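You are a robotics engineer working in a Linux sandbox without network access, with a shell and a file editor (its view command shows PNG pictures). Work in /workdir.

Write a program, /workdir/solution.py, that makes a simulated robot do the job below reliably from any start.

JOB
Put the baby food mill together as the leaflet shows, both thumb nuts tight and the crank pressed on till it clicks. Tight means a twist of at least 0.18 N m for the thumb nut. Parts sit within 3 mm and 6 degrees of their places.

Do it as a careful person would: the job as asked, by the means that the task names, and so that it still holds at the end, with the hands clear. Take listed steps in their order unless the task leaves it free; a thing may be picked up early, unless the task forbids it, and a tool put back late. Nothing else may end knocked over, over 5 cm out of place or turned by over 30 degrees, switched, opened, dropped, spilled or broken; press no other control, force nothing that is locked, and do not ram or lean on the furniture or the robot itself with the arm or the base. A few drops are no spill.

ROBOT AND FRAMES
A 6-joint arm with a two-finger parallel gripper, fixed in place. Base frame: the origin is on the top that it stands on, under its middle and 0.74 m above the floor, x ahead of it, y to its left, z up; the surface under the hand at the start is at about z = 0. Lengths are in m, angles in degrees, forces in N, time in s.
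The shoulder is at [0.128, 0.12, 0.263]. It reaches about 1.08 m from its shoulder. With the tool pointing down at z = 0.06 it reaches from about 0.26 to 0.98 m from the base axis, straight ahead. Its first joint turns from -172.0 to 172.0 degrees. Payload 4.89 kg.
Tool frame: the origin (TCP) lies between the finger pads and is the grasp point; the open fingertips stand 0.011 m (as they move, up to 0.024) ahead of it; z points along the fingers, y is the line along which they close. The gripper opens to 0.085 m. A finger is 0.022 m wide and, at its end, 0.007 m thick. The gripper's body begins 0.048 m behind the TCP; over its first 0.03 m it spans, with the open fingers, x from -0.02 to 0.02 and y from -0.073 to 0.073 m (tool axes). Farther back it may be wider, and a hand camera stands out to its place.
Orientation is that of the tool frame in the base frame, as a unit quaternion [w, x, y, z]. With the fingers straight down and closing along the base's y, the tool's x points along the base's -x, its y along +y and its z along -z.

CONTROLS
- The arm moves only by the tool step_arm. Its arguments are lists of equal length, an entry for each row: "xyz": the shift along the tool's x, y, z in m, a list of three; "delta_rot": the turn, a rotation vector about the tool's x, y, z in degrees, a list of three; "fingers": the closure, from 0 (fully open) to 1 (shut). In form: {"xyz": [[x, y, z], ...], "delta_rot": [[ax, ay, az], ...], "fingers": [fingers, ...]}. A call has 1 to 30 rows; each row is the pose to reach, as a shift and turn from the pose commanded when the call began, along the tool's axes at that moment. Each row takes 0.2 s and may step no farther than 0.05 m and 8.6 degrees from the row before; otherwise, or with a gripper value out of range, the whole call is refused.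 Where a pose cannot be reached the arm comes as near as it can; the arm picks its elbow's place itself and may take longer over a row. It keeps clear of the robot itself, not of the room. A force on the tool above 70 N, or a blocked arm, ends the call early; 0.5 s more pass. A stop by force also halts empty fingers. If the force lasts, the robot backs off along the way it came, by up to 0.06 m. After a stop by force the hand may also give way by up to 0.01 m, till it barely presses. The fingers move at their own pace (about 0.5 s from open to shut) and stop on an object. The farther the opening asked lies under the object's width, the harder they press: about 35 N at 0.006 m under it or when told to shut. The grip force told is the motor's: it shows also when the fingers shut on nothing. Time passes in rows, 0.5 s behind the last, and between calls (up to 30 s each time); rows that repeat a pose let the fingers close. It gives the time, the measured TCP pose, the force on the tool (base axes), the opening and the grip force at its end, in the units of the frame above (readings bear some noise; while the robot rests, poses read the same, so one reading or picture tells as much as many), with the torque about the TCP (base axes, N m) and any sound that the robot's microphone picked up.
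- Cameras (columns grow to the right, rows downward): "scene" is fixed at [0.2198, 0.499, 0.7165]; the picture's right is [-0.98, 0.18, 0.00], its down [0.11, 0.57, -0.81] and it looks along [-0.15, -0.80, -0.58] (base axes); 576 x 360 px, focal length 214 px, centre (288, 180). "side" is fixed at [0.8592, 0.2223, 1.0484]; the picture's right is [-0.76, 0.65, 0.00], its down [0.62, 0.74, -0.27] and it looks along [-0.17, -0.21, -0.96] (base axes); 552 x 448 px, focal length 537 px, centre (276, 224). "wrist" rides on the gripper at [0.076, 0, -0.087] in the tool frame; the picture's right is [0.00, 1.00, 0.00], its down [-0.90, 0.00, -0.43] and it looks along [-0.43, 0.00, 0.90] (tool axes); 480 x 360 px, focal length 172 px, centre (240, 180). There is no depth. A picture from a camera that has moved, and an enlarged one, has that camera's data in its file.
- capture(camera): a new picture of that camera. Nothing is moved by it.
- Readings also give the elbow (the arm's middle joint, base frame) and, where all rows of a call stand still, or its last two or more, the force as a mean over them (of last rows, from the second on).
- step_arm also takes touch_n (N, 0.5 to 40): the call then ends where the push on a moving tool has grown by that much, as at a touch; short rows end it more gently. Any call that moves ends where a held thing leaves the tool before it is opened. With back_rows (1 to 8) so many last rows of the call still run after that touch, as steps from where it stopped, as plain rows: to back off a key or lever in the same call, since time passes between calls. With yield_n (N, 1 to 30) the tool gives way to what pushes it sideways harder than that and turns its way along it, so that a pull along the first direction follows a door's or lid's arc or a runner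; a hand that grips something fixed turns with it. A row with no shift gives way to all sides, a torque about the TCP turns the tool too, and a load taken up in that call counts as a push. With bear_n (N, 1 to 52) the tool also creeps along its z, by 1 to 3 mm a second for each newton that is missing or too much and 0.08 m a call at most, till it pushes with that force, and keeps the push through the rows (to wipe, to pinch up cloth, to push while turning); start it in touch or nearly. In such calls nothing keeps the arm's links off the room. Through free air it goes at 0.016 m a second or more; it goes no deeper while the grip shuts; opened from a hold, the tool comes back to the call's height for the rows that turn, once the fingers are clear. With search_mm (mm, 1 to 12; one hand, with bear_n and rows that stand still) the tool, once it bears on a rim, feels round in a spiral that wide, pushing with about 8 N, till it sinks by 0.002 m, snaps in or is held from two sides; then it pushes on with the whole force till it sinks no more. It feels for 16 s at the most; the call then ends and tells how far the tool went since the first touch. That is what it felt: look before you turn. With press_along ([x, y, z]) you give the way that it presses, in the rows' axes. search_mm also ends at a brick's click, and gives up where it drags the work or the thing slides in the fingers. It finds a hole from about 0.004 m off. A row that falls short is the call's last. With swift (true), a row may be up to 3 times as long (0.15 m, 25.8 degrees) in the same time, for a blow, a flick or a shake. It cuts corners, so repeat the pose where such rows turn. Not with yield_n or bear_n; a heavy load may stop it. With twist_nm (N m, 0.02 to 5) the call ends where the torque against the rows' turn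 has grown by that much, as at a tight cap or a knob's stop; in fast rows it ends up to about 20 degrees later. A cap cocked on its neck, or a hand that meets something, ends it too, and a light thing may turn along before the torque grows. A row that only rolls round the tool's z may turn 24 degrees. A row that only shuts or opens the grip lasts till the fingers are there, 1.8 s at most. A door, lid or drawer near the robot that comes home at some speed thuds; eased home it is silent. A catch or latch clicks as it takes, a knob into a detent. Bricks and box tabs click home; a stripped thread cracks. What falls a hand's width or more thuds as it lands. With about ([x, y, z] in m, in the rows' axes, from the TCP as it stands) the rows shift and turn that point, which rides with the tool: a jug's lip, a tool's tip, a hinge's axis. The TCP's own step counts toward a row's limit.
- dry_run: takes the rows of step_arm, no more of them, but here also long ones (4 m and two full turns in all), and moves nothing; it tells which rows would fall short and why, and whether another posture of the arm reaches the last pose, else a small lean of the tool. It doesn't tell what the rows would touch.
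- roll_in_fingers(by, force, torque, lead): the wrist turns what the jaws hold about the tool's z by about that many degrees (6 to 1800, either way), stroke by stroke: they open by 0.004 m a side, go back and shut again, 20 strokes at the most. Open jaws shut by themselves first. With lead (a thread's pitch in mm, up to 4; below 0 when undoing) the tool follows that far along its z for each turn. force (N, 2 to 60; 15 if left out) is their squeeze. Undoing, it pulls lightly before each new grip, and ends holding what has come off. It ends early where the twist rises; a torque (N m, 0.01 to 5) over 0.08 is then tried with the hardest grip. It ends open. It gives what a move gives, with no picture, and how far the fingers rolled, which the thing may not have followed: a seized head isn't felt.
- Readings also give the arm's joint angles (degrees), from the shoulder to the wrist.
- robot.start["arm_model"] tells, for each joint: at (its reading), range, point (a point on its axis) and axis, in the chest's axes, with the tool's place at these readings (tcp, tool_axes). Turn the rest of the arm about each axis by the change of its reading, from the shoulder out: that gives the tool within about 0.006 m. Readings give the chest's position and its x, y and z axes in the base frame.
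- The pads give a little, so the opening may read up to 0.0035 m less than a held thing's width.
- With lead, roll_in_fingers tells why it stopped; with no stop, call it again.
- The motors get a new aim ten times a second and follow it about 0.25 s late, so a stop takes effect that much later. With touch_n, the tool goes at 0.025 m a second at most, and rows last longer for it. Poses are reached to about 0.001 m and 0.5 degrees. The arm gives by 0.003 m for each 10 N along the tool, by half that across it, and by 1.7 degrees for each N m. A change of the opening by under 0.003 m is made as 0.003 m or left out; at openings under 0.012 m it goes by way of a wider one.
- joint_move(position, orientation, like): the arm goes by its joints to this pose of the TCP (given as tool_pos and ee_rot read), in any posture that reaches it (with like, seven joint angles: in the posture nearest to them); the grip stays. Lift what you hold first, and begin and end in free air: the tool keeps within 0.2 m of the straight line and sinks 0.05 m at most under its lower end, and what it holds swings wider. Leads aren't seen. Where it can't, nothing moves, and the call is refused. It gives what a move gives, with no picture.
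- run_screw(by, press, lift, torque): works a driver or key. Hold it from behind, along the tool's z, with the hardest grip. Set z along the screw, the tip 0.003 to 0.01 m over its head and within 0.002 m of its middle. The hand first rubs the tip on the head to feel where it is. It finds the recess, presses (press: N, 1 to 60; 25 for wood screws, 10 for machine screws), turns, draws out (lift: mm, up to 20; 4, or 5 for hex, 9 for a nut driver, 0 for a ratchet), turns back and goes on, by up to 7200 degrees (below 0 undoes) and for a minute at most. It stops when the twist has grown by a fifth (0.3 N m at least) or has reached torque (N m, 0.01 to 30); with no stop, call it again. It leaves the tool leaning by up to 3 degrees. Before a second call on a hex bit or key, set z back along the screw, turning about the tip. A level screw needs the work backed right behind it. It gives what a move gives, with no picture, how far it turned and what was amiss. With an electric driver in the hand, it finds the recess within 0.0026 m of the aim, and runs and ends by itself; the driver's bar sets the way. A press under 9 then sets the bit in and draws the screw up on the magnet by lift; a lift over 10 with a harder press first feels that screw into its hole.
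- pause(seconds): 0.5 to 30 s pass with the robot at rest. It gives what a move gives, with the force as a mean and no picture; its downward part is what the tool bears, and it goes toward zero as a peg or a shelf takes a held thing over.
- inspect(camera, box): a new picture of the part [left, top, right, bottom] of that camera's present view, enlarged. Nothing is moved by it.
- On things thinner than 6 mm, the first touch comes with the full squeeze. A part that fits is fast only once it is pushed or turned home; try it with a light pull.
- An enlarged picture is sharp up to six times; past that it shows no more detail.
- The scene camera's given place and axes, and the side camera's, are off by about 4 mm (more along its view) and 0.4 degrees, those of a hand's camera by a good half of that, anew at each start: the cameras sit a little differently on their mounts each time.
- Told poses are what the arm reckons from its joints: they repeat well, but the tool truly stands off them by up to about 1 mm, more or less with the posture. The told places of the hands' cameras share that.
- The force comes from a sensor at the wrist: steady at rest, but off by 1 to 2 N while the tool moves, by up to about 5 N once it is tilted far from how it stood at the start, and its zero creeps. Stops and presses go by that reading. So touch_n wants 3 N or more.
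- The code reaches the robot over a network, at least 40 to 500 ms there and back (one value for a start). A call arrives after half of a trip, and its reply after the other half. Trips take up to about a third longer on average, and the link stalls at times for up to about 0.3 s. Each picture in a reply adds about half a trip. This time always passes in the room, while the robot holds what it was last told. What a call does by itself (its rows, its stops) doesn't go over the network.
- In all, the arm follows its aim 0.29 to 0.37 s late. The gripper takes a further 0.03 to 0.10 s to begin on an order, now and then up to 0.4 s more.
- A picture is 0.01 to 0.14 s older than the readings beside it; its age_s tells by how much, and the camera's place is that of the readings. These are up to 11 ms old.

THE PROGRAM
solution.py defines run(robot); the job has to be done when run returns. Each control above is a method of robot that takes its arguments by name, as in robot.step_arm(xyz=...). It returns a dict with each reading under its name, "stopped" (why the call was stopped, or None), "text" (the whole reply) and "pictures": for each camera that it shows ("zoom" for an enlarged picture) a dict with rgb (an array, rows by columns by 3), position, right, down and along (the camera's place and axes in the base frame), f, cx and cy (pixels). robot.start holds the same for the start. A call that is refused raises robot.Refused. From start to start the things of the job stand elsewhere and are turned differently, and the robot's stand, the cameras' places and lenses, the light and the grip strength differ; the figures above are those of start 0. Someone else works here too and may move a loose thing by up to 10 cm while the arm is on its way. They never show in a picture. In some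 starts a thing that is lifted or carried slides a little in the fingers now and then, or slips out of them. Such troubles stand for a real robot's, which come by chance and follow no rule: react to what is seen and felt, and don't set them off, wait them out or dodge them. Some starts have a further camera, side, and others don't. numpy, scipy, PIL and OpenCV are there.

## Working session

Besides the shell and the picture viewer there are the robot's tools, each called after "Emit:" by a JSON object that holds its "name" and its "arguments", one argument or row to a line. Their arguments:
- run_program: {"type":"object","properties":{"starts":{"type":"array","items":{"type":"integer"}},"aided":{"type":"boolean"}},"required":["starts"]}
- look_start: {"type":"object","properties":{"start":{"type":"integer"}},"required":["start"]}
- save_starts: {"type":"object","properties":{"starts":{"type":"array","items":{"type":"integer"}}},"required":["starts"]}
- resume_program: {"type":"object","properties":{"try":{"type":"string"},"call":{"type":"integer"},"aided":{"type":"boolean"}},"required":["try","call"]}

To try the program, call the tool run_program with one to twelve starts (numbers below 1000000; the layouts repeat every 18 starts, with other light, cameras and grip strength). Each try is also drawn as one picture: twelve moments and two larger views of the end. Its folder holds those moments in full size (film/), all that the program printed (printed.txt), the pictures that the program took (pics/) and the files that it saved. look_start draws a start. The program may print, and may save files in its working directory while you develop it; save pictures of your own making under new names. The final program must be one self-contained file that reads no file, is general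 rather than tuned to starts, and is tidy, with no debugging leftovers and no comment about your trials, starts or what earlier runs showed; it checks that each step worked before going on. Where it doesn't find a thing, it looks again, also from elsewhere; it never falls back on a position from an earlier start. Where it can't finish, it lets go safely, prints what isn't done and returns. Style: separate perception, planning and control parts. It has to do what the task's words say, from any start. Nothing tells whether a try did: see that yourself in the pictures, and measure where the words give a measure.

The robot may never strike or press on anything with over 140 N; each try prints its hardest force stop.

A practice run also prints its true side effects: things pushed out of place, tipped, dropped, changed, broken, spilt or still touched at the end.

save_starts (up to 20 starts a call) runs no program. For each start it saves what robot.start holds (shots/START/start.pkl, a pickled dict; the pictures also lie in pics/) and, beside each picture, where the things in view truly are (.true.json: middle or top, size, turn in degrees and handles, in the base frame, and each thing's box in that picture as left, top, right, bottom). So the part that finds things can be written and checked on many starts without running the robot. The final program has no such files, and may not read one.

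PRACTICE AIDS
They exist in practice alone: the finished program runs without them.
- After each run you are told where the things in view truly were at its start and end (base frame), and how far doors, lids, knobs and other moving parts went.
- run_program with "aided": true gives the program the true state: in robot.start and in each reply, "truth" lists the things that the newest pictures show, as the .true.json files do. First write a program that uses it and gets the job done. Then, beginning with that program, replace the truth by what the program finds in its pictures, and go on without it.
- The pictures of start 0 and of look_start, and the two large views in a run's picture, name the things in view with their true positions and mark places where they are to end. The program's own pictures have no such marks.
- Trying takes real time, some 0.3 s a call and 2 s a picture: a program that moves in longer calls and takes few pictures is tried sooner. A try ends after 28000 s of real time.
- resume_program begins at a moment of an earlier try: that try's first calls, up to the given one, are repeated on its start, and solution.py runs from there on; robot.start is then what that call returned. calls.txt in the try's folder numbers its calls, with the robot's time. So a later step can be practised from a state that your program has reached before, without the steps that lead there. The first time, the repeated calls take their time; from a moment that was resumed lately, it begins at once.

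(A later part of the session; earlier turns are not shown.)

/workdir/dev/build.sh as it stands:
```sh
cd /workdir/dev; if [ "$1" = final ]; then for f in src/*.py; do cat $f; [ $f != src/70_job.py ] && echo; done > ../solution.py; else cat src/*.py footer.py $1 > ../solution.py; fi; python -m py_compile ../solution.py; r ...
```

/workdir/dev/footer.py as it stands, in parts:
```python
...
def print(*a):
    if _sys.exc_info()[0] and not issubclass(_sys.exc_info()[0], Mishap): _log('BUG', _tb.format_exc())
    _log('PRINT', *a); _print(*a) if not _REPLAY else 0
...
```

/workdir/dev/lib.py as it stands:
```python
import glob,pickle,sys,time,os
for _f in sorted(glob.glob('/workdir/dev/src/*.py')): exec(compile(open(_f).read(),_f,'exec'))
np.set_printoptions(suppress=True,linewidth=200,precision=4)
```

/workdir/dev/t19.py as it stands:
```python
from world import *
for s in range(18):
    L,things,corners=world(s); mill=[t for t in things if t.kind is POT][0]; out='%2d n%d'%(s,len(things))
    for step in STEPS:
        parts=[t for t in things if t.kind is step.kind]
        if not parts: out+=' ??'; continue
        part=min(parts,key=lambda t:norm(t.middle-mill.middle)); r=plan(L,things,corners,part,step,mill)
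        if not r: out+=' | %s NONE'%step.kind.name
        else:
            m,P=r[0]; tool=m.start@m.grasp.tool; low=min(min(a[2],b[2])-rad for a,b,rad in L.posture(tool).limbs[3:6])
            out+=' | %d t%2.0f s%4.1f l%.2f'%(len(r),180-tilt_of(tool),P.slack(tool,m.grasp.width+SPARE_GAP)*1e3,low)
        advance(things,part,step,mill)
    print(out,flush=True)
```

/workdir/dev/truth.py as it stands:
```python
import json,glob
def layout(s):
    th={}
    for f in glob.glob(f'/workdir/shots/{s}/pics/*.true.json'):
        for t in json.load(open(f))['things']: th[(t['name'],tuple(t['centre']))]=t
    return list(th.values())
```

```bash
cd /workdir/dev && cat src/30_fit.py src/35_find.py src/37_rummage.py
```

```text
# =====================================================================================
# Perception: pictures, and fitting a mesh's edges to them
# =====================================================================================

NEAR = 0.005


class View:
    """A picture with the pose of its camera, and the things that may hide others in it (its screens)."""

    def __init__(self, picture, correction):
        rgb = np.asarray(picture["rgb"], np.float32)
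        self.f = float(picture["f"])
        self.centre = np.array([picture["cx"], picture["cy"]], float) - 0.5
        self.size = np.array(rgb.shape[1::-1])
        axes = np.array([picture["right"], picture["down"], picture["along"]], float).T
        told = shift(*picture["position"])
        told[:3, :3] = Rotation.from_matrix(axes).as_matrix()
        self.tool = told @ inverse(MOUNT)
        self.pose = told @ correction
        self.screens = []
        red, green, blue = np.moveaxis(np.log(rgb + 12), 2, 0)
        self.brightness = cv2.GaussianBlur(rgb.mean(2), (0, 0), 0.8)
        self.chroma = cv2.GaussianBlur(np.dstack([red - green, green - blue]), (0, 0), 0.8)
        shade = cv2.GaussianBlur(np.sqrt(rgb + 4).mean(2) / 6, (0, 0), 0.8)
        self.channels = np.dstack([shade, self.chroma * np.float32([1.6, 1.2])])
        self.colours = self.hand = None
        self.covers = {}

    def pixels(self, camera_points):
        return self.centre + self.f * camera_points[..., :2] / np.maximum(camera_points[..., 2:], 1e-3)

    def project(self, points):
        return self.pixels(apply(inverse(self.pose), points))

    def holds(self, pixels, margin=0.0):
        return ((pixels >= margin) & (pixels <= self.size - 1 - margin)).all(-1)

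    def sample(self, image, pixels):
        return cv2.remap(image, pixels.astype(np.float32), None, cv2.INTER_LINEAR, borderMode=cv2.BORDER_REPLICATE)

    def paint(self, mesh, pose):
        """An image with the mesh's colours where it shows, and -1 elsewhere."""
        canvas = np.full(self.size[::-1], -1, np.int8)
        corners, colours = mesh.front_triangles(inverse(self.pose) @ pose)
        for i in np.argsort(-norm(corners.mean(1))):
            polygon = corners[i] if corners[i, :, 2].min() > NEAR else ahead_of_camera(corners[i])
            if len(polygon):
                cv2.fillConvexPoly(canvas, np.round(self.pixels(polygon) * 8).astype(np.int32), int(colours[i]), shift=3)
        return canvas

    def uncovered(self):
        """The pixels that none of the screens covers."""
        free = np.ones(self.size[::-1], bool)
        for mesh, pose in self.screens:
            key = id(mesh), pose.tobytes()
            if key not in self.covers:
                self.covers[key] = cv2.dilate(np.uint8(self.paint(mesh, pose) >= 0), np.ones((5, 5))) > 0
            free &= ~self.covers[key]
        return free


def ahead_of_camera(polygon):
    """The part of a camera-frame polygon that lies ahead of the camera."""
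    result = []
    for a, b in zip(polygon, np.roll(polygon, -1, 0)):
        if a[2] > NEAR:
            result.append(a)
        if (a[2] > NEAR) != (b[2] > NEAR):
            result.append(a + (b - a) * (NEAR - a[2]) / (b[2] - a[2]))
    return np.array(result)


def hidden(points, triangles, slack=0.0006):
    """Which camera-frame points lie behind any of the camera-frame triangles."""
    if not len(points):
        return np.zeros(0, bool)
    triangles = triangles[(triangles[:, :, 2] > NEAR).all(1)]
    flat, spots = triangles[:, :, :2] / triangles[:, :, 2:], points[:, :2] / points[:, 2:]
    near = (flat.max(1) > spots.min(0)).all(1) & (flat.min(1) < spots.max(0)).all(1)
    a, b, c = np.moveaxis(triangles[near], 1, 0)
    volume = (a * np.cross(b, c)).sum(1)
    solid = np.abs(volume) > 1e-15
    shares = [(points @ (np.cross(p, q)[solid] / volume[solid, None]).T) for p, q in ((b, c), (c, a), (a, b))]
    total = sum(shares)
    inside = np.minimum(np.minimum(shares[0], shares[1]), shares[2]) > 1e-4
    return (inside & (total > 1 + slack / points[:, 2:])).any(1)


class Outline:
    """Points along the edges of a mesh that show in a view, with the edges' directions in the picture."""

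    def __init__(self, mesh, to_camera, view, count=400, spacing=4.0):
        edges = mesh.drawn_edges(to_camera)
        ends = apply(to_camera, mesh.vertices)[edges]
        ahead = (ends[:, :, 2] > 0.02).all(1)
        edges, pixels = edges[ahead], view.pixels(ends[ahead])
        near = (pixels.max(1) > 0).all(1) & (pixels.min(1) < view.size).all(1)
        edges, pixels = edges[near], pixels[near]
        spans = pixels[:, 1] - pixels[:, 0]
        lengths = np.minimum(norm(spans), view.size[0])
        marks = np.arange(spacing / 2, lengths.sum(), max(spacing, lengths.sum() / count))
        which = np.searchsorted(np.cumsum(lengths), marks)
        share = (np.cumsum(lengths)[which] - marks) / lengths[which]
        points = mesh.vertices[edges[which, 0]] * (1 - share[:, None]) + mesh.vertices[edges[which, 1]] * share[:, None]
        seen = apply(to_camera, points)
        keep = view.holds(view.pixels(seen), 3)
        blockers = [mesh.front_triangles(to_camera)[0]]
        blockers += [other.front_triangles(inverse(view.pose) @ pose)[0] for other, pose in view.screens]
        keep[keep] = ~hidden(seen[keep], np.concatenate(blockers))
        self.points = points[keep]
        self.pixels = view.pixels(seen[keep])
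        self.along = unit(spans[which][keep])
        self.across = self.along[:, ::-1] * [-1, 1]

    def steps(self, view, reach, most=5):
        """For each point, the offsets across its edge and the strengths of the clearest steps in the picture."""
        offsets = np.arange(-np.ceil(reach) - 2, np.ceil(reach) + 3)
        line = self.pixels[:, None] + offsets[:, None] * self.across[:, None]
        rows = np.array([view.sample(view.channels, line + k * self.along[:, None]) for k in (-2, -1, 0, 1, 2)])
        profile = rows.mean(0)
        slope = norm(profile[:, 2:] - profile[:, :-2]) / 2
        sideways = norm(rows[3] + rows[4] - rows[0] - rows[1])[:, 1:-1] / 6
        left, middle, right = slope[:, :-2], slope[:, 1:-1], slope[:, 2:]
        peak = (middle > left) & (middle >= right) & view.holds(line[:, 2:-2], 1)
        strength = np.where(peak, np.maximum(middle - sideways[:, 1:-1] - 0.003, 0), 0)
        place = offsets[2:-2] + 0.5 * (right - left) / np.maximum(2 * middle - left - right, 1e-9) * peak
        best = np.argsort(-strength, 1)[:, :most]
        strength = np.take_along_axis(strength, best, 1)
        return np.take_along_axis(place, best, 1), strength / (strength + 0.03)


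@dataclass
class Fit:
    values: np.ndarray
    spread: np.ndarray
    support: float
    points: int


def align(tracks, priors, reaches, start=0.0):
    """Find the values that lay meshes' edges on the steps in their pictures.

    A track is (mesh, view, function from the values to the mesh's pose in the camera's frame). The values may
    stray from zero by about their priors. Each round looks across the edges as far as one of the reaches (m).
    """
    priors = np.maximum(priors, 1e-9)
    state, spread, support, count = start / priors, np.ones(len(priors)), 0.0, 0
    for reach in reaches:
        rows, places, strengths, widths = [], [], [], []
        for mesh, view, to_camera in tracks:
            pose = to_camera(state * priors)
            outline = Outline(mesh, pose, view)
            if len(outline.points) < 4:
                continue
            width = float(np.clip(reach * view.f / np.median(apply(pose, outline.points)[:, 2]), 3, 60))
            moved = [view.pixels(apply(to_camera((state + 1e-3 * e) * priors), outline.points)) for e in np.eye(len(priors))]
            rows.append(((np.array(moved) - outline.pixels) * outline.across).sum(2).T / 1e-3)
            place, strength = outline.steps(view, width)
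            places.append(place)
            strengths.append(strength)
            widths.append(np.full(len(place), width))
        if not rows:
            return Fit(state * priors, priors, 0.0, 0)
        rows, places, strengths, widths = map(np.concatenate, (rows, places, strengths, widths))
        change = np.zeros(len(priors))
        for share in np.geomspace(0.6, 0.12, 14):
            blur = np.maximum(share * widths, 0.7)[:, None]
            pull = strengths * np.exp(-0.5 * ((places - (rows @ change)[:, None]) / blur) ** 2)
            total = pull.sum(1) + 1e-9
            weight = total / (total + 0.15) / (2 + blur[:, 0]) ** 2
            normal = rows.T @ (rows * weight[:, None]) + np.eye(len(priors))
            change = np.linalg.solve(normal, rows.T @ (weight * (pull * places).sum(1) / total) - state)
        state += change
        close = np.abs(places - (rows @ change)[:, None]) < 1.5
        support, count = float(((strengths * close).max(1) > 0.15).mean()), len(rows)
        spread = np.sqrt(np.diag(np.linalg.inv(normal)))
    return Fit(state * priors, spread * priors, support, count)



def refine(mesh, pose, views, frame, priors, reaches, guesses=()):
    """The pose that fits the views best, moved along and about the axes of a frame; also the fit.

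    The search begins at the pose itself and at each of the other guesses.
    """
    def moved(values):
        return frame @ nudge(values) @ inverse(frame) @ pose

    tracks = [(mesh, view, lambda values, eye=inverse(view.pose): eye @ moved(values)) for view in views]
    best = align(tracks, priors, reaches)
    for guess in guesses:
        change = inverse(frame) @ guess @ inverse(pose) @ frame
        fit = align(tracks, priors, reaches, np.r_[change[:3, 3], rotation_vector(change)])
        if fit.support > best.support + 0.015:
            best = fit
    return moved(best.values), best

# =====================================================================================
# Perception: finding things by their colours
# =====================================================================================


def wood_chroma(view):
    """The chroma of the table's wood in a view, or None if too little of it shows."""
    warmth, yellowness = np.moveaxis(view.chroma, 2, 0)
    wood = (warmth > 0.08) & (warmth < 0.45) & (yellowness > 0.2) & (yellowness < 0.7) & (view.brightness > 60)
    return np.median(view.chroma[wood], 0) if wood.mean() > 0.15 else None


def colour_shares(view, wood):
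    """For each pixel, how pale, green and orange it is beside the wood, and how unlike the wood at all."""
    redder, yellower = np.moveaxis(view.chroma - wood, 2, 0)
    lit = ramp(view.brightness, 20, 40)
    orange = ramp(redder, 0.08, 0.18)
    green = ramp(-redder, 0.10, 0.22) * ramp(yellower, -0.14, -0.06)
    pale = ramp(-yellower, 0.06, 0.14) * (1 - orange)
    shares = np.dstack([pale, green, orange]) * lit[:, :, None]
    return np.dstack([shares, np.maximum(shares.max(2), 1 - lit)]).astype(np.float32)


def bareness(view, thing):
    """The share of a thing's shape in which a view shows the bare table."""
    body = view.paint(thing.kind.mesh, thing.pose) >= 0
    return (1 - view.colours[body & view.uncovered(), 3]).sum() / max(body.sum(), 1)


def likeness(view, kind, pose):
    """How well a thing's colours fill its shape and stop at its border (up to 1), and how much of it shows."""
    canvas, free = view.paint(kind.mesh, pose), view.uncovered()
    body = canvas >= 0
    shown = view.holds(view.project(apply(pose, kind.cloud))).mean() * (body & free).sum() / max(body.sum(), 1)
    distance = cv2.distanceTransform(np.uint8(~body), cv2.DIST_L2, 3)
    width = np.clip(0.006 * view.f / norm(pose[:3, 3] - view.pose[:3, 3]), 3, 14)
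    border = (distance > 1) & (distance <= 1 + width) & free
    if shown < 0.1 or not border.any():
        return 0.0, shown
    filled = [view.colours[(canvas == colour) & free, colour].mean() for colour in np.unique(canvas[body & free])]
    if kind.marks:
        filled.append(view.sample(view.colours, view.project(apply(pose, [kind.marks])))[..., GREEN].mean())
    return float(np.mean(filled) - view.colours[border, 3].mean()), shown


class Stencil:
    """Points on the top of a resting thing and round it, to be laid over a view at many places at once."""

    def __init__(self, kind, rest, count=60):
        spacing = kind.size / 40
        points, triangles = kind.mesh.scatter(spacing)
        points = apply(rest, points)
        to_camera = inverse(shift(z=5) @ DOWN)
        top = kind.mesh.normals[kind.mesh.owners[triangles]] @ rest[2, :3] > 0.3
        top[top] = ~hidden(apply(to_camera, points[top]), kind.mesh.front_triangles(to_camera @ rest)[0])
        points, colours = points[top], kind.mesh.colours[triangles[top]]
        margin = max(0.007, 2.5 * spacing)
        chance = np.random.default_rng(0)
        around = chance.uniform(points.min(0) - 2 * margin, points.max(0) + 2 * margin, (60 * count, 3))
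        distance, nearest = cKDTree(points[:, :2]).query(around[:, :2])
        around[:, 2] = points[nearest, 2]
        self.around = around[np.abs(distance - margin) < 0.2 * margin][:count]
        chosen = chance.permutation(len(points))[:count]
        marks = apply(rest, np.reshape(kind.marks * (count // 8), (-1, 3)))
        self.points = np.concatenate([points[chosen], marks])
        self.colours = np.concatenate([colours[chosen], np.full(len(marks), GREEN)])

    def scores(self, view, shares, spots, yaw):
        """The likeness at each spot; shares is the view's colour image, padded with an empty border."""
        def read(points, colours):
            pixels = view.project(spots[:, None] + apply(turn(Z, yaw), points))
            columns, rows = np.moveaxis(np.clip(np.round(pixels).astype(int) + 1, 0, view.size + 1), 2, 0)
            return shares[rows, columns, colours].mean(1)

        return read(self.points, self.colours) - read(self.around, 3)


def coloured_spots(view, stencil, spots):
    """Those spots at which the view shows the stencil's colours, with plain table near enough."""
    pixels = view.project(spots + [0, 0, np.median(stencil.points[:, 2])])
    inside = view.holds(pixels)
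    spots, (columns, rows) = spots[inside], pixels[inside].astype(int).T
    scale = view.f / norm(spots - view.pose[:3, 3])
    coloured = (view.colours[:, :, np.unique(stencil.colours)].max(2) > 0.4) & view.uncovered()
    to_colour, to_table = (cv2.distanceTransform(np.uint8(~mask), cv2.DIST_L2, 3)[rows, columns]
                           for mask in (coloured, view.colours[:, :, 3] < 0.4))
    return spots[(to_colour < norm(stencil.points[:, :2]).min() * scale + 3)
                 & (to_table < 1.5 * norm(stencil.around[:, :2]).min() * scale + 3)]


def proposals(view, kind, centre, radius, count=4):
    """The likeliest poses, best first, of a thing standing or lying within a radius of a point on the table."""
    line = np.arange(-radius, radius, np.clip(kind.size / 25, 0.004, 0.015))
    grid = centre + np.array(np.meshgrid(line, line, [0.0])).reshape(3, -1).T
    grid = grid[norm(grid - centre) < radius]
    shares = np.pad(view.colours * view.uncovered()[:, :, None], ((1, 1), (1, 1), (0, 0)))
    found = []
    for index, rest in enumerate(rest for rest in kind.rests if tilt_of(rest) < 135):
        stencil = Stencil(kind, rest)
        spots = coloured_spots(view, stencil, grid)
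        period = 360 if index else kind.period
        yaws = np.arange(0, period or 1, 6 if kind.size > 0.1 else 15)
        scores = np.array([stencil.scores(view, shares, spots, yaw) for yaw in yaws])
        for _ in range(count):
            if not scores.size or scores.max() < 0.15:
                break
            turned, spot = np.unravel_index(scores.argmax(), scores.shape)
            found.append(shift(*spots[spot]) @ turn(Z, yaws[turned]) @ rest)
            alike = np.abs(wrap(yaws - yaws[turned], period or 360)) < 35
            scores[np.ix_(alike, norm(spots - spots[spot]) < max(0.012, kind.size / 5))] = -1
    scored = [(*likeness(view, kind, pose), pose) for pose in found]
    scored = [(score - tilt_of(pose) / 600, pose) for score, shown, pose in scored if score > 0.25 and shown > 0.35]
    return [pose for _, pose in sorted(scored, key=lambda pair: -pair[0])[:count]]


def fit_resting(views, kind, pose, doubt, freely=False):
    """Refine the pose of a resting thing that is known to about the doubt (m); freely, its height and tilt as well."""
    angle = np.clip(np.degrees(2 * doubt / kind.size), 1, 12)
    level = np.abs(pose[2, :3]).max() > 0.9999
    height, tilt = (doubt, angle) if freely else (0.0006, 0) if level else (0.0006, 0.6)
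    reaches = np.geomspace(1.5 * doubt, 0.001, 5 if doubt > 0.003 else 3)
    return refine(kind.mesh, pose, views, shift(*apply(pose, kind.middle)),
                  [doubt, doubt, height, tilt, tilt, angle], reaches)

# =====================================================================================
# Perception: finding a part that has fallen, however it lies
# =====================================================================================


class Evidence:
    """Where a view shows colours that the known things don't account for (1), or rules a colour out (below 0)."""

    def __init__(self, view, things, distance):
        self.view = view
        depths = np.full((3, *view.size[::-1]), 9, np.float32)
        for thing in things:
            points, colours = thing.kind.skin
            seen = apply(inverse(view.pose) @ thing.pose, points)
            keep = view.holds(view.pixels(seen)) & (seen[:, 2] > NEAR)
            columns, rows = np.round(view.pixels(seen[keep])).astype(int).T
            np.minimum.at(depths, (colours[keep], rows, columns), seen[keep, 2])
        splat = np.ones((2 * int(0.0015 * view.f / distance) + 3,) * 2)
        depths = np.dstack([cv2.erode(depth, splat) for depth in depths])
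        depth = depths.min(2)
        expected = cv2.dilate(np.uint8(depths < np.minimum(depth + 0.006, 9)[:, :, None]), splat)
        shares = view.colours[:, :, :3]
        lit = ramp(view.brightness, 20, 40)[:, :, None]
        free = view.paint(view.hand, view.tool)[:, :, None] < 0
        self.odds = np.pad((shares * (1 - expected) - 0.7 * (1 - shares) * lit) * free, ((1, 1), (1, 1), (0, 0)))
        self.depth = np.pad(depth, 1)

    def spots(self, colours, count, chance):
        """Places on the known things or on the table, drawn from those behind the unexplained colours."""
        rows, columns = np.nonzero(self.odds[:, :, np.unique(colours)].max(2) > 0.5)
        drawn = chance.integers(0, max(len(rows), 1), count * (len(rows) > 0))
        rows, columns = rows[drawn], columns[drawn]
        eye = self.view.pose[:3, 3]
        rays = np.c_[(np.c_[columns, rows] - 1 - self.view.centre) / self.view.f, np.ones(len(rows))]
        rays = rays @ self.view.pose[:3, :3].T
        return eye + rays * np.minimum(self.depth[rows, columns], eye[2] / np.maximum(-rays[:, 2], 0.1))[:, None]

    def weigh(self, points, normals, colours):
        """For each row of surface points, the mean odds at them, as far as they face the camera and aren't hidden."""
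        to_camera = inverse(self.view.pose).astype(np.float32)
        seen = points @ to_camera[:3, :3].T + to_camera[:3, 3]
        facing = np.maximum(-((normals @ to_camera[:3, :3].T) * unit(seen)).sum(2), 0)
        columns, rows = np.moveaxis(np.clip(self.view.pixels(seen) + 1.5, 0, self.view.size + 1).astype(int), 2, 0)
        return (self.odds[rows, columns, colours] * facing * (seen[:, :, 2] < self.depth[rows, columns] + 0.006)).mean(1)


class Rummage:
    """Weighs poses of a part by the colours in several views. The part lies on the table or on the known things."""

    CELL = 0.003

    def __init__(self, kind, views, things, centre):
        self.kind, self.centre = kind, centre
        self.chance = np.random.default_rng(0)
        self.evidence = [Evidence(view, things, norm(view.pose[:3, 3] - centre)) for view in views]
        points, triangles = kind.mesh.scatter(kind.size / 40)
        chosen = self.chance.permutation(len(points))[:300]
        self.points = np.float32(points[chosen] - kind.middle)
        self.normals = np.float32(kind.mesh.normals[kind.mesh.owners[triangles[chosen]]])
        self.colours = kind.mesh.colours[triangles[chosen]]
        relief = np.zeros((400, 400), np.float32)
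        for thing in things:
            points = apply(thing.pose, thing.kind.skin[0])
            np.maximum.at(relief, self.cells(points), points[:, 2])
        self.relief = cv2.erode(relief, np.ones((3, 3)))

    def cells(self, points):
        return tuple(np.clip((points[..., i] - self.centre[i]) / self.CELL + 200, 0, 399).astype(int) for i in (0, 1))

    def weigh(self, turns, places, propped):
        """The scores and the middles of poses.

        A place is x, y and the lift off the table or, where the part is propped, off whatever lies beneath it.
        """
        matrices = np.float32(turns.as_matrix()).transpose(0, 2, 1)
        middles = np.float32(places * [1, 1, 0])
        points = self.points @ matrices + middles[:, None]
        middles[:, 2] = (self.relief[self.cells(points)] * propped[:, None] - points[:, :, 2]).max(1) + places[:, 2]
        points[:, :, 2] += middles[:, 2:]
        odds = [evidence.weigh(points, self.normals @ matrices, self.colours) for evidence in self.evidence]
        return 4 * np.mean(odds, axis=0) - 3 * np.abs(places[:, 2]), middles

    def score(self, pose):
        """About the share of a part at this pose that shows as unexplained colour."""
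        points, normals = apply(pose, self.points + self.kind.middle)[None], (self.normals @ pose[:3, :3].T)[None]
        return 4 * float(np.mean([evidence.weigh(points, normals, self.colours) for evidence in self.evidence]))

    def draw(self, radius, count):
        """Random turns and places of the part near unexplained colours within a radius of the centre."""
        chance, rests = self.chance, self.kind.rests
        spots = np.concatenate([evidence.spots(self.colours, 4000, chance) for evidence in self.evidence])
        spots = np.concatenate([spots[norm((spots - self.centre)[:, :2]) < radius], [self.centre]])
        tilts = chance.normal(0, 1, (count, 3)) * [1, 1, 0] * chance.choice([0, 0.3, 1.2, 1.2], (count, 1))
        turns = (Rotation.from_rotvec(chance.uniform(0, 2 * np.pi, (count, 1)) * Z) * Rotation.from_rotvec(tilts)
                 * Rotation.from_matrix([rest[:3, :3] for rest in rests])[chance.integers(0, len(rests), count)])
        places = spots[chance.integers(0, len(spots), count)] - turns.apply(self.points.mean(0))
        return turns, (places + chance.normal(0, self.kind.size / 12, (count, 3))) * [1, 1, 0]

    def guesses(self, radius, count, apart=0.0, climbers=160, tries=16):
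        """Unlike poses within a radius of the centre, likeliest first, found by climbing from random ones."""
        chance, size = self.chance, self.kind.size
        turns, places = self.draw(radius, 100 * climbers)
        propped = chance.random(len(places)) < 0.7
        scores, middles = self.weigh(turns, places, propped)
        order = np.argsort(-scores)
        sorts = np.round(np.c_[turns.apply(Z) * 1.5, middles / (0.03 + size / 2)])[order]
        best = order[np.sort(np.unique(sorts, axis=0, return_index=True)[1])[:climbers]]
        for stride in np.geomspace(0.4, 0.03, 20):
            origin = np.repeat(best, tries)
            moves = chance.normal(0, stride, (len(origin), 6)) * (chance.random((len(origin), 6)) < 0.5)
            moves[::tries] = 0
            turns, propped = turns[origin] * Rotation.from_rotvec(moves[:, 3:]), propped[origin]
            places = places[origin] + moves[:, :3] * [size / 4, size / 4, 0.01]
            scores, middles = self.weigh(turns, places, propped)
            best = scores.reshape(-1, tries).argmax(1) + tries * np.arange(len(best))
        poses = []
        for i in best[np.argsort(-scores[best])]:
            pose = shift(*middles[i]) @ turn(turns[i].as_rotvec(degrees=True)) @ shift(*-self.kind.middle)
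            taken = any(self.kind.alike(pose, other) or norm(apply(other, self.kind.middle) - middles[i]) < apart
                        for other in poses)
            if len(poses) < count and scores[i] > 0 and not taken:
                poses.append(pose)
        return poses
```

```bash
cd /workdir/dev && ls ../runs | tr '\n' ' '; cat rum.py; for d in ../runs/*_start3 ../runs/*_start11 ../runs/*start15 ../runs/*start2; do echo $d; grep -m3 "leaflet" $d/log.txt 2>/dev/null | grep fit; done
```

```text
002_start5 003_start0 004_start0 005_start18 005_start19 005_start20 005_start21 005_start22 005_start23 006_start24 006_start26 006_start28 006_start29 006_start30 006_start31 006_start33 007_start0 008_start0 009_start0 010_start0 010_start1 011_start0 012_start0 013_start0 014_start0 015_start1 016_start1 016_start2 017_start1 017_start2 018_start2 018_start3 018_start4 018_start6 019_start2 019_start3 019_start4 019_start8 020_start2 020_start5 021_start13 021_start2 021_start9 022_start10 022_start2 022_start7 023_start10 023_start11 023_start7 from lib import *
KINDS=(LEAFLET, POT, HOPPER, DISC, PADDLE, SLEEVE, BAR, NUT, CRANK)
def _p(T): return '(%.0f %.0f %.0f y%.0f t%.0f)' % (*(T[:3, 3] * 1e3), heading(T[:3, 0]), tilt_of(T))
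def mill(joined):
    mesh = POT.mesh
    for i, pose in joined: mesh = mesh.joined(STEPS[i].kind.mesh, pose)
    return Kind('mill', mesh, 180) if joined else POT
def things_of(plain, joined): return [Thing(mill(joined) if n in ('mill', 'pot') else [k for k in KINDS if k.name == n][0], p) for n, p in plain]
def load(run,n):
    name,raws,plain,joined,centre,true=pickle.load(open(glob.glob(f'/workdir/runs/{run}*')[-1]+f'/rum_{n}.pkl','rb'))
    kind=[k for k in KINDS if k.name==name][0]; things=things_of(plain,joined); views=[]
    for pic,cor,wood,gap in raws:
        v=View(pic,cor); v.colours=colour_shares(v,wood); v.hand=hand_mesh(gap); v.bgr=np.ascontiguousarray(pic['rgb'][:,:,::-1])
        v.screens=[(v.hand,v.tool)]+[(t.kind.mesh,t.pose) for t in things]; views.append(v)
    return kind,views,things,centre,true
def draw(v,kind,poses,im=None):
    im=v.bgr.copy() if im is None else im
    for pose,c in zip(poses,((255,0,0),(0,0,255),(255,255,0))):
        for q in Outline(kind.mesh,inverse(v.pose)@pose,v,700,4).pixels: cv2.circle(im,tuple(np.round(q).astype(int)),1,c,-1)
    return im
if __name__=='__main__':
    kind,views,things,centre,true=load(sys.argv[1],sys.argv[2]); wide=len(sys.argv)>3
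    t0=time.time(); R=Rummage(kind,views,things,centre); G=R.guesses(float(sys.argv[3]),3,apart=.05) if wide else R.guesses(kind.size/2+.03,8); print(kind.name,'true',true,'%.1fs'%(time.time()-t0))
    res=[]
    for g in G:
        if wide: print(_p(g),np.round(apply(g,kind.middle)*1e3),'%.2f'%R.score(g)); res.append((R.score(g),g)); continue
        p,f=fit_resting(views,kind,g,.004,True); s=R.score(p); res.append((f.support+s/2,p))
        print(_p(g),'%.2f'%R.score(g),'->',_p(p),np.round(apply(p,kind.middle)*1e3),'sup %.2f n %d score %.2f low %.1f'%(f.support,f.points,s,apply(p,kind.cloud)[:,2].min()*1e3))
    res.sort(key=lambda t:-t[0]); cols=np.unique(R.colours)
    top=np.hstack([draw(v,kind,[r[1] for r in res[:1]]) for v in views[:3]])
    ev=np.hstack([cv2.cvtColor(np.uint8(np.clip(e.odds[1:-1,1:-1][:,:,cols].max(2)*128+127,0,255)),cv2.COLOR_GRAY2BGR) for e in R.evidence[:3]])
    cv2.imwrite('a.png',np.vstack([top,cv2.resize(ev,None,fx=1,fy=.5,interpolation=cv2.INTER_AREA)]))
../runs/018_start3
[6 6s]   fit#1 leaflet (218.0 -300.1 -0.0 | yaw -97.1 tilt 0.0) d [-5.31 -1.12 -0.00 -0.00 0.00 -1.14] sd [0.57 0.92 0.59 0.00 0.00 0.22] sup 0.38 n 276
[7 6s]   fit#2 leaflet (211.4 -215.0 0.0 | yaw -94.4 tilt 0.0) d [-11.82 -6.05 0.01 0.00 0.00 1.64] sd [0.47 1.39 0.59 0.00 0.00 0.22] sup 0.45 n 275
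../runs/019_start3
[6 6s]   fit#1 leaflet (214.3 -294.2 -0.1 | yaw 87.5 tilt 0.0) d [2.14 -5.87 0.01 -0.00 -0.00 -2.54] sd [0.73 1.03 0.59 0.00 0.00 0.18] sup 0.45 n 227
[7 6s]   fit#2 leaflet (522.4 -388.9 -0.1 | yaw 111.1 tilt 0.0) d [8.92 -2.30 0.02 0.00 -0.00 3.15] sd [0.48 1.12 0.59 0.00 0.00 0.20] sup 0.26 n 279
../runs/023_start11
[6 6s]   fit#1 leaflet (441.9 -352.4 -0.5 | yaw 126.9 tilt 0.0) d [11.89 -12.31 -0.47 -0.00 0.00 -5.14] sd [0.30 0.51 0.49 0.00 0.00 0.11] sup 0.99 n 380
../runs/*start15
../runs/016_start2
../runs/017_start2
[6 7s]   fit#1 leaflet (645.7 107.5 0.0 | yaw 46.6 tilt 0.0) d [22.14 -1.74 0.01 -0.00 -0.00 -1.40] sd [1.23 1.30 0.60 0.00 0.00 0.29] sup 0.24 n 283
[10 13s]   fit#3 leaflet (667.1 -655.3 0.0 | yaw -14.3 tilt 0.0) d [3.78 -9.62 0.02 0.00 0.00 -2.34] sd [1.16 1.06 0.59 0.00 0.00 0.34] sup 0.13 n 345
../runs/018_start2
[6 7s]   fit#1 leaflet (645.6 107.4 0.0 | yaw 46.6 tilt 0.0) d [22.04 -1.79 0.01 -0.00 -0.00 -1.42] sd [1.26 1.33 0.60 0.00 0.00 0.29] sup 0.23 n 284
[10 13s]   fit#3 leaflet (651.9 -664.9 -0.0 | yaw -5.6 tilt 0.0) d [3.79 -3.09 -0.02 0.00 -0.00 0.40] sd [1.68 1.09 0.59 0.00 0.00 0.39] sup 0.10 n 340
../runs/019_start2
[6 7s]   fit#1 leaflet (313.9 -162.7 -0.1 | yaw 130.4 tilt 0.0) d [-15.60 1.28 -0.02 0.00 -0.00 4.37] sd [0.38 0.51 0.50 0.00 0.00 0.14] sup 0.88 n 328
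../runs/020_start2
[6 7s]   fit#1 leaflet (313.9 -162.8 -0.1 | yaw 130.4 tilt 0.0) d [-16.03 1.18 -0.05 0.00 -0.00 4.40] sd [0.39 0.51 0.51 0.00 0.00 0.15] sup 0.86 n 324
../runs/021_start2
[6 7s]   fit#1 leaflet (313.8 -162.6 -0.2 | yaw 130.4 tilt 0.0) d [-16.13 1.43 -0.08 0.00 -0.00 4.42] sd [0.39 0.51 0.51 0.00 0.00 0.15] sup 0.87 n 324
../runs/022_start2
[6 7s]   fit#1 leaflet (313.8 -162.7 -0.2 | yaw 130.4 tilt 0.0) d [-15.85 1.17 -0.09 0.00 -0.00 4.40] sd [0.39 0.51 0.50 0.00 0.00 0.15] sup 0.87 n 325
```

```bash
cd /workdir/dev && grep "leaflet" ../runs/019_start3/log.txt | grep fit | grep -v "sup 0.[0-6]" | head -3; python - <<'E'
from truth import layout
for s in range(18):
    print(s,[(t['centre'],t['yaw']) for t in layout(s) if 'leaflet' in t['name']])
E
```

```text
[11 12s]   fit#4 leaflet (212.0 -306.6 -0.3 | yaw 84.6 tilt 0.0) d [-4.15 -13.88 -0.22 -0.00 0.00 0.63] sd [0.34 0.41 0.49 0.00 0.00 0.08] sup 0.84 n 400
0 [([0.383, -0.076, 0.133], 146.0)]
1 [([0.363, -0.162, 0.133], 142.0)]
2 []
3 []
4 [([0.405, -0.096, 0.133], 133.0)]
5 [([0.5, -0.241, 0.133], 134.0)]
6 [([0.398, -0.159, 0.133], 130.0)]
7 [([0.369, -0.149, 0.133], 136.0)]
8 []
9 [([0.395, -0.123, 0.133], 136.0)]
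10 [([0.535, -0.261, 0.133], 131.0)]
11 []
12 [([0.415, -0.262, 0.133], 137.0)]
13 [([0.424, -0.291, 0.133], 135.0)]
14 [([0.426, -0.163, 0.133], 150.0)]
15 [([0.154, -0.381, 0.133], 97.0)]
16 [([0.434, -0.123, 0.133], 132.0)]
17 [([0.346, -0.206, 0.133], 125.0)]
```

```bash
cd /workdir/dev && sed -i 's/^LEAF=.*/LEAF={2:([.314,-.163],130.4),11:([.442,-.352],127),3:([.212,-.3066],84.6)}/' world.py && grep "leaflet" ../runs/019_start8/log.txt | grep fit | grep -v "sup 0.[0-6]" | head -1; sed 's/for s in range(18)/for s in map(int,sys.argv[1:])/' t19.py > t20.py; sh build.sh; time python t20.py 3 11 2
```

```text
[6 7s]   fit#1 leaflet (411.6 -245.8 -0.7 | yaw 129.1 tilt 0.0) d [2.02 -12.11 -0.66 -0.00 0.00 -2.90] sd [0.31 0.49 0.48 0.00 0.00 0.10] sup 0.97 n 393
 3 n10 | 1 t20 s22.8 l0.24 | 1 t 0 s 1.9 l0.22 | 1 t 0 s25.6 l0.27 | 1 t 0 s21.6 l0.23 | 1 t 0 s36.1 l0.22 | 1 t 0 s14.9 l0.22 | 1 t 0 s19.3 l0.22 | 1 t 0 s40.0 l0.22
11 n10 | 1 t20 s34.2 l0.22 | 1 t10 s13.3 l0.20 | 1 t 0 s40.0 l0.27 | 1 t 0 s21.6 l0.23 | 1 t 8 s 9.7 l0.22 | 1 t 0 s11.3 l0.22 | 1 t10 s40.0 l0.20 | 1 t 0 s 8.1 l0.22
 2 n10 | 1 t20 s 9.8 l0.22 | 1 t 0 s 9.3 l0.22 | 1 t 0 s 9.2 l0.27 | 1 t 0 s 9.6 l0.23 | 1 t 0 s 9.8 l0.22 | 1 t 0 s 9.8 l0.22 | 1 t 0 s 9.8 l0.22 | 2 t60 s 9.8 l0.10
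real	0m30.062s
user	0m28.794s
sys	0m0.202s
```

```bash
cd /workdir/dev && cat xd.py && cat s.sh && sh build.sh xd.py && echo built
```

```text
_DROPS.update(random=(0.1,0.7),seed=0,steps=range(2,8))
# s.sh run : events only
for d in /workdir/runs/$1*; do echo "== $d"; grep "PRINT\|END\|Error\|BUG\|  File\|lower.*False\|LOGFAIL\|\] lose\|final False\|NO WAY\|leant\|INJECTED at\|\] trace\|stopped.*force on the tool\|blocked\|out of reach" $d/log.txt | sed 's/ (.*\..s cpu)//; s/ {.*} / /; s/ gap .* M \[[^]]*\]//; s/array(//g' | grep -v "\] feel left" | sed 's/ pick (.*final/ final/' | cut -c1-${W:-200} | head -${N:-45}; done
built
```

Emit:
{"name": "run_program", "arguments": {
  "starts": [7,2,12],
  "aided": true
}}

```text
start 7: the program ran to its end; ended at 1435 s after 504 calls; force stops 0; side effects: none; picture: runs/024_start7/film.png
truly, at the start (base frame, m): food mill pot middle [0.588, 0.105, 0.071], turned 86.0 degrees; mill hopper middle [0.913, -0.095, 0.033], turned 135.0 degrees; sieve disc middle [0.801, -0.318, 0.009], turned -39.0 degrees; mill paddle middle [0.714, -0.22, 0.044], turned 46.0 degrees; pressure sleeve middle [0.623, -0.107, 0.015], turned 116.0 degrees; bridge bar middle [0.81, -0.15, 0.004], turned 135.0 degrees; thumb nut middle [0.691, -0.074, 0.008], turned 47.0 degrees; thumb nut middle [0.892, -0.264, 0.008], turned -46.0 degrees; mill crank middle [0.784, -0.008, 0.02], turned -136.0 degrees; food mill leaflet middle [0.369, -0.149, 0.133], turned 136.0 degrees
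truly, at the end (base frame, m): food mill pot middle [0.587, 0.105, 0.071], turned 86.0 degrees; mill hopper middle [0.588, 0.105, 0.091], turned 86.0 degrees; sieve disc middle [0.588, 0.104, 0.071], turned -33.0 degrees; mill paddle middle [0.588, 0.104, 0.108], turned 84.0 degrees; pressure sleeve middle [0.589, 0.104, 0.109], turned -12.0 degrees; bridge bar middle [0.588, 0.105, 0.128], turned -94.0 degrees; thumb nut middle [0.593, 0.187, 0.14], turned 115.0 degrees; thumb nut middle [0.582, 0.023, 0.14], turned -155.0 degrees; mill crank middle [0.587, 0.08, 0.158], turned -94.0 degrees
paddle on the disc's peg: the part slipped out of the fingers
sleeve on the shaft: the part slipped out of the fingers
bridge bar on the studs: the bridge bar is not where it was
bridge bar on the studs: the part slipped out of the fingers
first thumb nut tight: the part slipped out of the fingers
the thumb nut caught on its way down
second thumb nut tight: the part slipped out of the fingers
crank pressed on: the part slipped out of the fingers
The mill is put together.

start 2: the program ran to its end; ended at 479 s after 211 calls; force stops 0; side effects: none; picture: runs/024_start2/film.png
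truly, at the start (base frame, m): food mill pot middle [0.582, 0.028, 0.071], turned 51.0 degrees; mill hopper middle [0.909, -0.158, 0.033], turned 143.0 degrees; sieve disc middle [0.852, -0.382, 0.009], turned 135.0 degrees; mill paddle middle [0.726, -0.308, 0.044], turned 33.0 degrees; pressure sleeve middle [0.687, -0.238, 0.015], turned -169.0 degrees; bridge bar middle [0.766, -0.197, 0.004], turned 136.0 degrees; thumb nut middle [0.665, -0.176, 0.008], turned 91.0 degrees; thumb nut middle [0.879, -0.305, 0.008], turned -44.0 degrees; mill crank middle [0.73, -0.039, 0.011], turned 23.0 degrees
truly, at the end (base frame, m): food mill pot middle [0.582, 0.028, 0.071], turned 51.0 degrees; mill hopper middle [0.582, 0.027, 0.092], turned -129.0 degrees; sieve disc middle [0.582, 0.027, 0.071], turned -162.0 degrees; mill paddle middle [0.658, -0.218, 0.01], turned 58.0 degrees; pressure sleeve middle [0.644, -0.19, 0.015], turned -158.0 degrees; bridge bar middle [0.766, -0.197, 0.004], turned 136.0 degrees; thumb nut middle [0.666, -0.174, 0.008], turned 89.0 degrees; thumb nut middle [0.879, -0.305, 0.008], turned -44.0 degrees; mill crank middle [0.73, -0.039, 0.011], turned 23.0 degrees
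paddle on the disc's peg: the part slipped out of the fingers
paddle on the disc's peg: the fingers met something on their way to the paddle
paddle on the disc's peg: the fingers met something on their way to the paddle
paddle on the disc's peg: the fingers met something on their way to the paddle
paddle on the disc's peg: the fingers met something on their way to the paddle
paddle on the disc's peg: the fingers met something on their way to the paddle
paddle on the disc's peg: the fingers met something on their way to the paddle
paddle on the disc's peg: the fingers met something on their way to the paddle
paddle on the disc's peg: the fingers met something on their way to the paddle
paddle on the disc's peg: the fingers met something on their way to the paddle
paddle on the disc's peg: the fingers met something on their way to the paddle
paddle on the disc's peg: the fingers met something on their way to the paddle
Not done: paddle on the disc's peg, sleeve on the shaft, bridge bar on the studs, first thumb nut tight, second thumb nut tight, crank pressed on

start 12: the program ran to its end; ended at 1246 s after 495 calls; force stops 0; side effects: none; picture: runs/024_start12/film.png
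truly, at the start (base frame, m): food mill pot middle [0.585, -0.003, 0.071], turned 132.0 degrees; mill hopper middle [0.935, -0.156, 0.033], turned 135.0 degrees; sieve disc middle [0.826, -0.389, 0.009], turned -129.0 degrees; mill paddle middle [0.754, -0.316, 0.044], turned 52.0 degrees; pressure sleeve middle [0.724, -0.186, 0.015], turned -145.0 degrees; bridge bar middle [0.806, -0.212, 0.004], turned 135.0 degrees; thumb nut middle [0.644, -0.239, 0.008], turned 171.0 degrees; thumb nut middle [0.901, -0.32, 0.008], turned 116.0 degrees; mill crank middle [0.764, -0.072, 0.011], turned 120.0 degrees; food mill leaflet middle [0.415, -0.262, 0.133], turned 137.0 degrees
truly, at the end (base frame, m): food mill pot middle [0.583, -0.003, 0.071], turned 132.0 degrees; mill hopper middle [0.582, -0.002, 0.091], turned 133.0 degrees; sieve disc middle [0.583, -0.002, 0.071], turned -121.0 degrees; mill paddle middle [0.583, -0.002, 0.108], turned 132.0 degrees; pressure sleeve middle [0.583, -0.002, 0.109], turned 36.0 degrees; bridge bar middle [0.582, -0.002, 0.128], turned -48.0 degrees; thumb nut middle [0.638, -0.063, 0.14], turned 46.0 degrees; thumb nut middle [0.528, 0.058, 0.14], turned -123.0 degrees; mill crank middle [0.985, -0.107, 0.011], turned -169.0 degrees
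paddle on the disc's peg: the part slipped out of the fingers
sleeve on the shaft: the part slipped out of the fingers
bridge bar on the studs: the part slipped out of the fingers
first thumb nut tight: the part slipped out of the fingers
the thumb nut caught on its way down
second thumb nut tight: the part slipped out of the fingers
the thumb nut caught on its way down
crank pressed on: the part slipped out of the fingers
crank pressed on: there is no way to take the crank
crank pressed on: there is no way to take the crank
crank pressed on: there is no way to take the crank
crank pressed on: there is no way to take the crank
crank pressed on: there is no way to take the crank
crank pressed on: there is no way to take the crank
crank pressed on: there is no way to take the crank
crank pressed on: there is no way to take the crank
crank pressed on: there is no way to take the crank
crank pressed on: there is no way to take the crank
crank pressed on: there is no way to take the crank
Not done: crank pressed on
```

```bash
cd /workdir/dev && grep -n "" ../runs/024_start2/log.txt | sed -n '/INJECTED at/,$p' | cut -c1-230 | head -70
```

```text
109:[104 153s] INJECTED at [0.6802, -0.1355, 0.187]
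110:[104 156s] PRINT paddle on the disc's peg: the part slipped out of the fingers
111:[104 156s] lose paddle (0.0s cpu)
112:[105 159s] path top 0.31 n 26 slack 0.009 (0.3s cpu)
113:[108 164s]   fit#40 paddle (456.0 -303.4 0.0 | yaw 24.3 tilt 0.0) d [-2.02 2.81 0.01 0.00 -0.00 9.28] sd [0.46 0.18 0.59 0.00 0.00 0.48] sup 0.14 n 283
114:[108 164s] identify paddle like 0.40 shown 0.96 REJECTED (0.1s cpu)
115:[109 164s]   fit#41 paddle (375.1 -342.4 0.0 | yaw 142.9 tilt 0.0) d [-6.88 3.85 0.01 0.00 0.00 -7.06] sd [0.53 0.18 0.58 0.00 0.00 0.49] sup 0.16 n 304
116:[109 164s] identify paddle like 0.48 shown 0.97 REJECTED (0.1s cpu)
117:[110 164s]   fit#42 paddle (440.3 -317.4 -0.0 | yaw 22.2 tilt 0.0) d [2.33 -3.17 -0.02 0.00 -0.00 7.21] sd [0.48 0.16 0.59 0.00 0.00 0.41] sup 0.12 n 309
118:[110 164s] identify paddle like 0.22 shown 1.00 REJECTED (0.1s cpu)
119:[111 164s]   fit#43 paddle (679.8 -229.2 -0.0 | yaw 14.9 tilt 0.0) d [-2.19 -3.01 -0.01 -0.00 -0.00 -0.06] sd [0.22 0.21 0.59 0.00 0.00 0.56] sup 0.14 n 297
120:[111 164s] identify paddle like 0.22 shown 0.90 REJECTED (0.1s cpu)
121:[111 164s] path top 0.31 n 25 slack 0.009 (0.3s cpu)
122:[114 170s]   fit#44 nut (880.6 -307.4 0.1 | yaw -3.6 tilt 0.0) d [0.13 0.17 0.02 -0.00 -0.00 -0.39] sd [0.64 0.43 0.59 0.00 0.00 9.49] sup 0.94 n 82
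123:[114 170s] identify thumb nut like 0.89 shown 1.00 ok (0.1s cpu)
124:[115 170s]   fit#45 paddle (677.7 -263.9 -0.0 | yaw 134.0 tilt 0.0) d [5.48 2.99 -0.01 0.00 -0.00 -1.01] sd [0.39 0.41 0.59 0.00 0.00 0.64] sup 0.11 n 283
125:[115 170s] identify paddle like 0.36 shown 0.99 REJECTED (0.1s cpu)
126:[116 170s]   fit#46 paddle (680.2 -218.0 0.0 | yaw 13.4 tilt 0.0) d [0.06 0.93 0.01 -0.00 0.00 -1.64] sd [0.34 0.27 0.59 0.00 0.00 0.71] sup 0.22 n 298
127:[116 170s] identify paddle like 0.27 shown 0.95 REJECTED (0.1s cpu)
128:[117 170s]   fit#47 paddle (701.0 -190.5 -0.0 | yaw 80.4 tilt 0.0) d [-3.14 0.41 -0.02 0.00 -0.00 5.42] sd [0.38 0.30 0.59 0.00 0.00 0.75] sup 0.16 n 290
129:[117 170s] identify paddle like 0.06 shown 0.86 REJECTED (0.1s cpu)
130:[117 170s] path top 0.31 n 26 slack 0.009 (0.3s cpu)
131:[120 177s]   fit#48 paddle (681.8 -222.1 0.0 | yaw 18.7 tilt 0.0) d [-1.14 -3.30 0.02 -0.00 -0.00 3.67] sd [0.33 0.47 0.59 0.00 0.00 0.87] sup 0.15 n 274
132:[120 177s] identify paddle like 0.28 shown 0.87 REJECTED (0.1s cpu)
133:[120 177s] guesses paddle rum_120.pkl [ 658. -220.   10.] t105 0.93 [ 695. -198.   41.] t55 0.71 [ 675. -253.   48.] t25 0.69 (6.2s cpu)
134:[120 177s] path top 0.31 n 45 slack 0.008 (0.5s cpu)
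135:[123 194s] path top 0.21 n 24 slack 0.008 (0.4s cpu)
136:[125 199s] path top 0.21 n 25 slack 0.009 (0.4s cpu)
137:[127 205s] guesses paddle rum_127.pkl [ 659. -218.   11.] t99 0.95 [ 685. -235.   46.] t5 0.68 [ 675. -245.   47.] t17 0.65 (6.4s cpu)
138:[127 205s]   fit#49 paddle (694.4 -242.0 18.0 | yaw 57.5 tilt 99.5) d [0.02 1.30 0.74 12.46 -1.60 0.66] sd [0.08 0.08 0.21 0.40 0.34 0.15] sup 0.86 n 810
139:[127 205s]   fit#50 paddle (694.4 -242.0 18.0 | yaw 57.5 tilt 99.4) d [-0.80 -0.15 -0.23 4.82 -3.13 0.57] sd [0.08 0.08 0.21 0.41 0.34 0.14] sup 0.85 n 810
140:[127 205s]   fit#51 paddle (683.1 -238.0 -6.0 | yaw -124.2 tilt 6.2) d [1.23 0.93 -8.16 -2.17 -0.67 2.64] sd [0.16 0.17 0.41 0.33 0.28 0.35] sup 0.26 n 715
141:[127 205s]   fit#52 paddle (684.4 -233.9 6.2 | yaw -135.4 tilt 21.1) d [-0.13 -1.40 0.64 3.09 -2.38 -1.73] sd [0.16 0.17 0.36 0.32 0.34 0.40] sup 0.23 n 770
142:[127 205s]   fit#53 paddle (689.2 -241.1 13.2 | yaw -140.3 tilt 47.7) d [-0.21 0.72 -2.85 -5.76 1.16 -2.26] sd [0.16 0.17 0.33 0.39 0.51 0.31] sup 0.22 n 800
143:[127 205s]   fit#54 paddle (694.4 -242.0 18.0 | yaw 57.5 tilt 99.4) d [4.32 -0.43 -9.48 15.86 5.84 3.40] sd [0.08 0.08 0.21 0.40 0.34 0.17] sup 0.86 n 813
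144:[127 205s]   fit#55 paddle (679.0 -236.5 14.7 | yaw -129.8 tilt 30.9) d [-0.32 2.06 4.16 0.92 1.74 1.45] sd [0.18 0.17 0.38 0.31 0.35 0.31] sup 0.20 n 772
145:[127 205s]   fit#56 paddle (688.9 -236.3 10.1 | yaw 31.4 tilt 40.3) d [1.05 0.09 -6.47 1.16 -5.29 -0.82] sd [0.15 0.19 0.39 0.40 0.46 0.37] sup 0.20 n 782
146:[127 205s]   fit#57 paddle (694.3 -242.0 17.2 | yaw 54.0 tilt 92.2) d [-2.34 -3.80 -10.39 -8.48 -7.34 3.95] sd [0.11 0.11 0.30 0.56 0.54 0.17] sup 0.45 n 764
147:[127 205s] trace paddle FOUND mid [ 658. -218.   11.] (694.4 -242.0 18.0 | yaw 57.5 tilt 99.5) TRUE [(array([ 658., -218.,   10.]), 58.0, 99)] (7.2s cpu)
148:[127 205s] transfer paddle t99>t99 pick (652.7 -215.8 27.5 | yaw 147.1 tilt 170.3) roll -0 str 0.582 -> (805.1 -351.5 27.3 | yaw 87.1 tilt 170.3) roll 60 final False (11.0s cpu)
149:[127 205s] path top 0.21 n 23 slack 0.009 (0.5s cpu)
150:[129 228s]   fit#58 paddle (694.2 -241.8 17.8 | yaw 57.4 tilt 99.4) d [-0.21 0.21 -0.20 0.20 -0.06 -0.04] sd [0.32 0.20 0.45 0.43 0.46 0.23] sup 0.83 n 254
151:[129 228s] identify paddle like 0.31 shown 0.44 ok (0.1s cpu)
152:[131 231s] feel left 27.1 F [ 0.2 -0.6  1.1] stopped in row 4: the force on the tool changed by as much a (0.0s cpu)
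153:[131 231s] PRINT paddle on the disc's peg: the fingers met something on their way to the paddle
154:[132 233s] path top 0.48 n 24 slack 0.009 (0.3s cpu)
155:[135 237s]   fit#59 nut (880.4 -307.6 0.1 | yaw -5.1 tilt 0.0) d [-0.17 -0.22 0.02 -0.00 -0.00 -1.50] sd [0.41 0.34 0.60 0.00 0.00 9.54] sup 0.94 n 81
156:[135 237s] identify thumb nut like 0.94 shown 1.00 ok (0.1s cpu)
157:[135 237s] transfer paddle t99>t99 pick (650.7 -214.7 30.0 | yaw 147.7 tilt 173.9) roll -1 str 0.656 -> (805.0 -349.5 30.0 | yaw 87.7 tilt 173.9) roll 56 final False (10.5s cpu)
158:[135 237s] path top 0.48 n 25 slack 0.009 (0.4s cpu)
159:[137 252s]   fit#60 paddle (694.5 -241.9 17.8 | yaw 57.4 tilt 99.5) d [0.33 -0.04 -0.02 -0.09 -0.06 -0.04] sd [0.24 0.15 0.47 0.50 0.51 0.23] sup 0.87 n 226
160:[137 252s] identify paddle like 0.25 shown 0.40 ok (0.1s cpu)
161:[139 255s] feel left 21.8 F [0.4 0.  0.8] stopped in row 5: the force on the tool changed by as much a (0.0s cpu)
162:[139 255s] PRINT paddle on the disc's peg: the fingers met something on their way to the paddle
163:[140 257s] path top 0.48 n 24 slack 0.009 (0.3s cpu)
164:[143 261s]   fit#61 nut (880.5 -307.4 0.1 | yaw -7.1 tilt 0.0) d [0.10 0.20 0.02 -0.00 -0.00 -1.99] sd [0.41 0.34 0.60 0.00 0.00 9.62] sup 0.94 n 81
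165:[143 261s] identify thumb nut like 0.94 shown 1.00 ok (0.1s cpu)
166:[143 261s] transfer paddle t99>t99 pick (651.1 -214.7 30.0 | yaw 147.6 tilt 174.0) roll -1 str 0.656 -> (805.0 -349.5 30.1 | yaw 87.6 tilt 174.0) roll 56 final False (10.7s cpu)
167:[143 261s] path top 0.48 n 25 slack 0.009 (0.4s cpu)
168:[145 276s]   fit#62 paddle (694.3 -241.9 17.9 | yaw 57.4 tilt 99.6) d [-0.14 -0.03 0.02 -0.07 -0.07 -0.02] sd [0.24 0.15 0.47 0.50 0.50 0.23] sup 0.89 n 226
169:[145 276s] identify paddle like 0.32 shown 0.40 ok (0.1s cpu)
170:[147 279s] feel left 21.7 F [0.  0.8 0.9] stopped in row 5: the force on the tool changed by as much a (0.0s cpu)
171:[147 279s] PRINT paddle on the disc's peg: the fingers met something on their way to the paddle
172:[148 282s] path top 0.48 n 24 slack 0.009 (0.3s cpu)
173:[151 286s]   fit#63 nut (880.2 -307.1 0.1 | yaw -7.3 tilt 0.0) d [-0.31 0.25 0.02 -0.00 -0.00 -0.13] sd [0.40 0.34 0.60 0.00 0.00 9.77] sup 0.95 n 81
174:[151 286s] identify thumb nut like 0.93 shown 1.00 ok (0.1s cpu)
175:[151 286s] transfer paddle t100>t100 pick (650.9 -214.7 30.0 | yaw 147.6 tilt 174.1) roll -1 str 0.655 -> (805.1 -349.5 30.1 | yaw 87.6 tilt 174.1) roll 56 final False (10.7s cpu)
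176:[151 286s] path top 0.48 n 25 slack 0.009 (0.4s cpu)
177:[153 301s]   fit#64 paddle (694.4 -241.8 18.0 | yaw 57.4 tilt 99.6) d [0.03 0.05 0.06 -0.03 0.00 0.00] sd [0.24 0.15 0.47 0.51 0.50 0.23] sup 0.86 n 226
178:[153 301s] identify paddle like 0.31 shown 0.40 ok (0.1s cpu)
```

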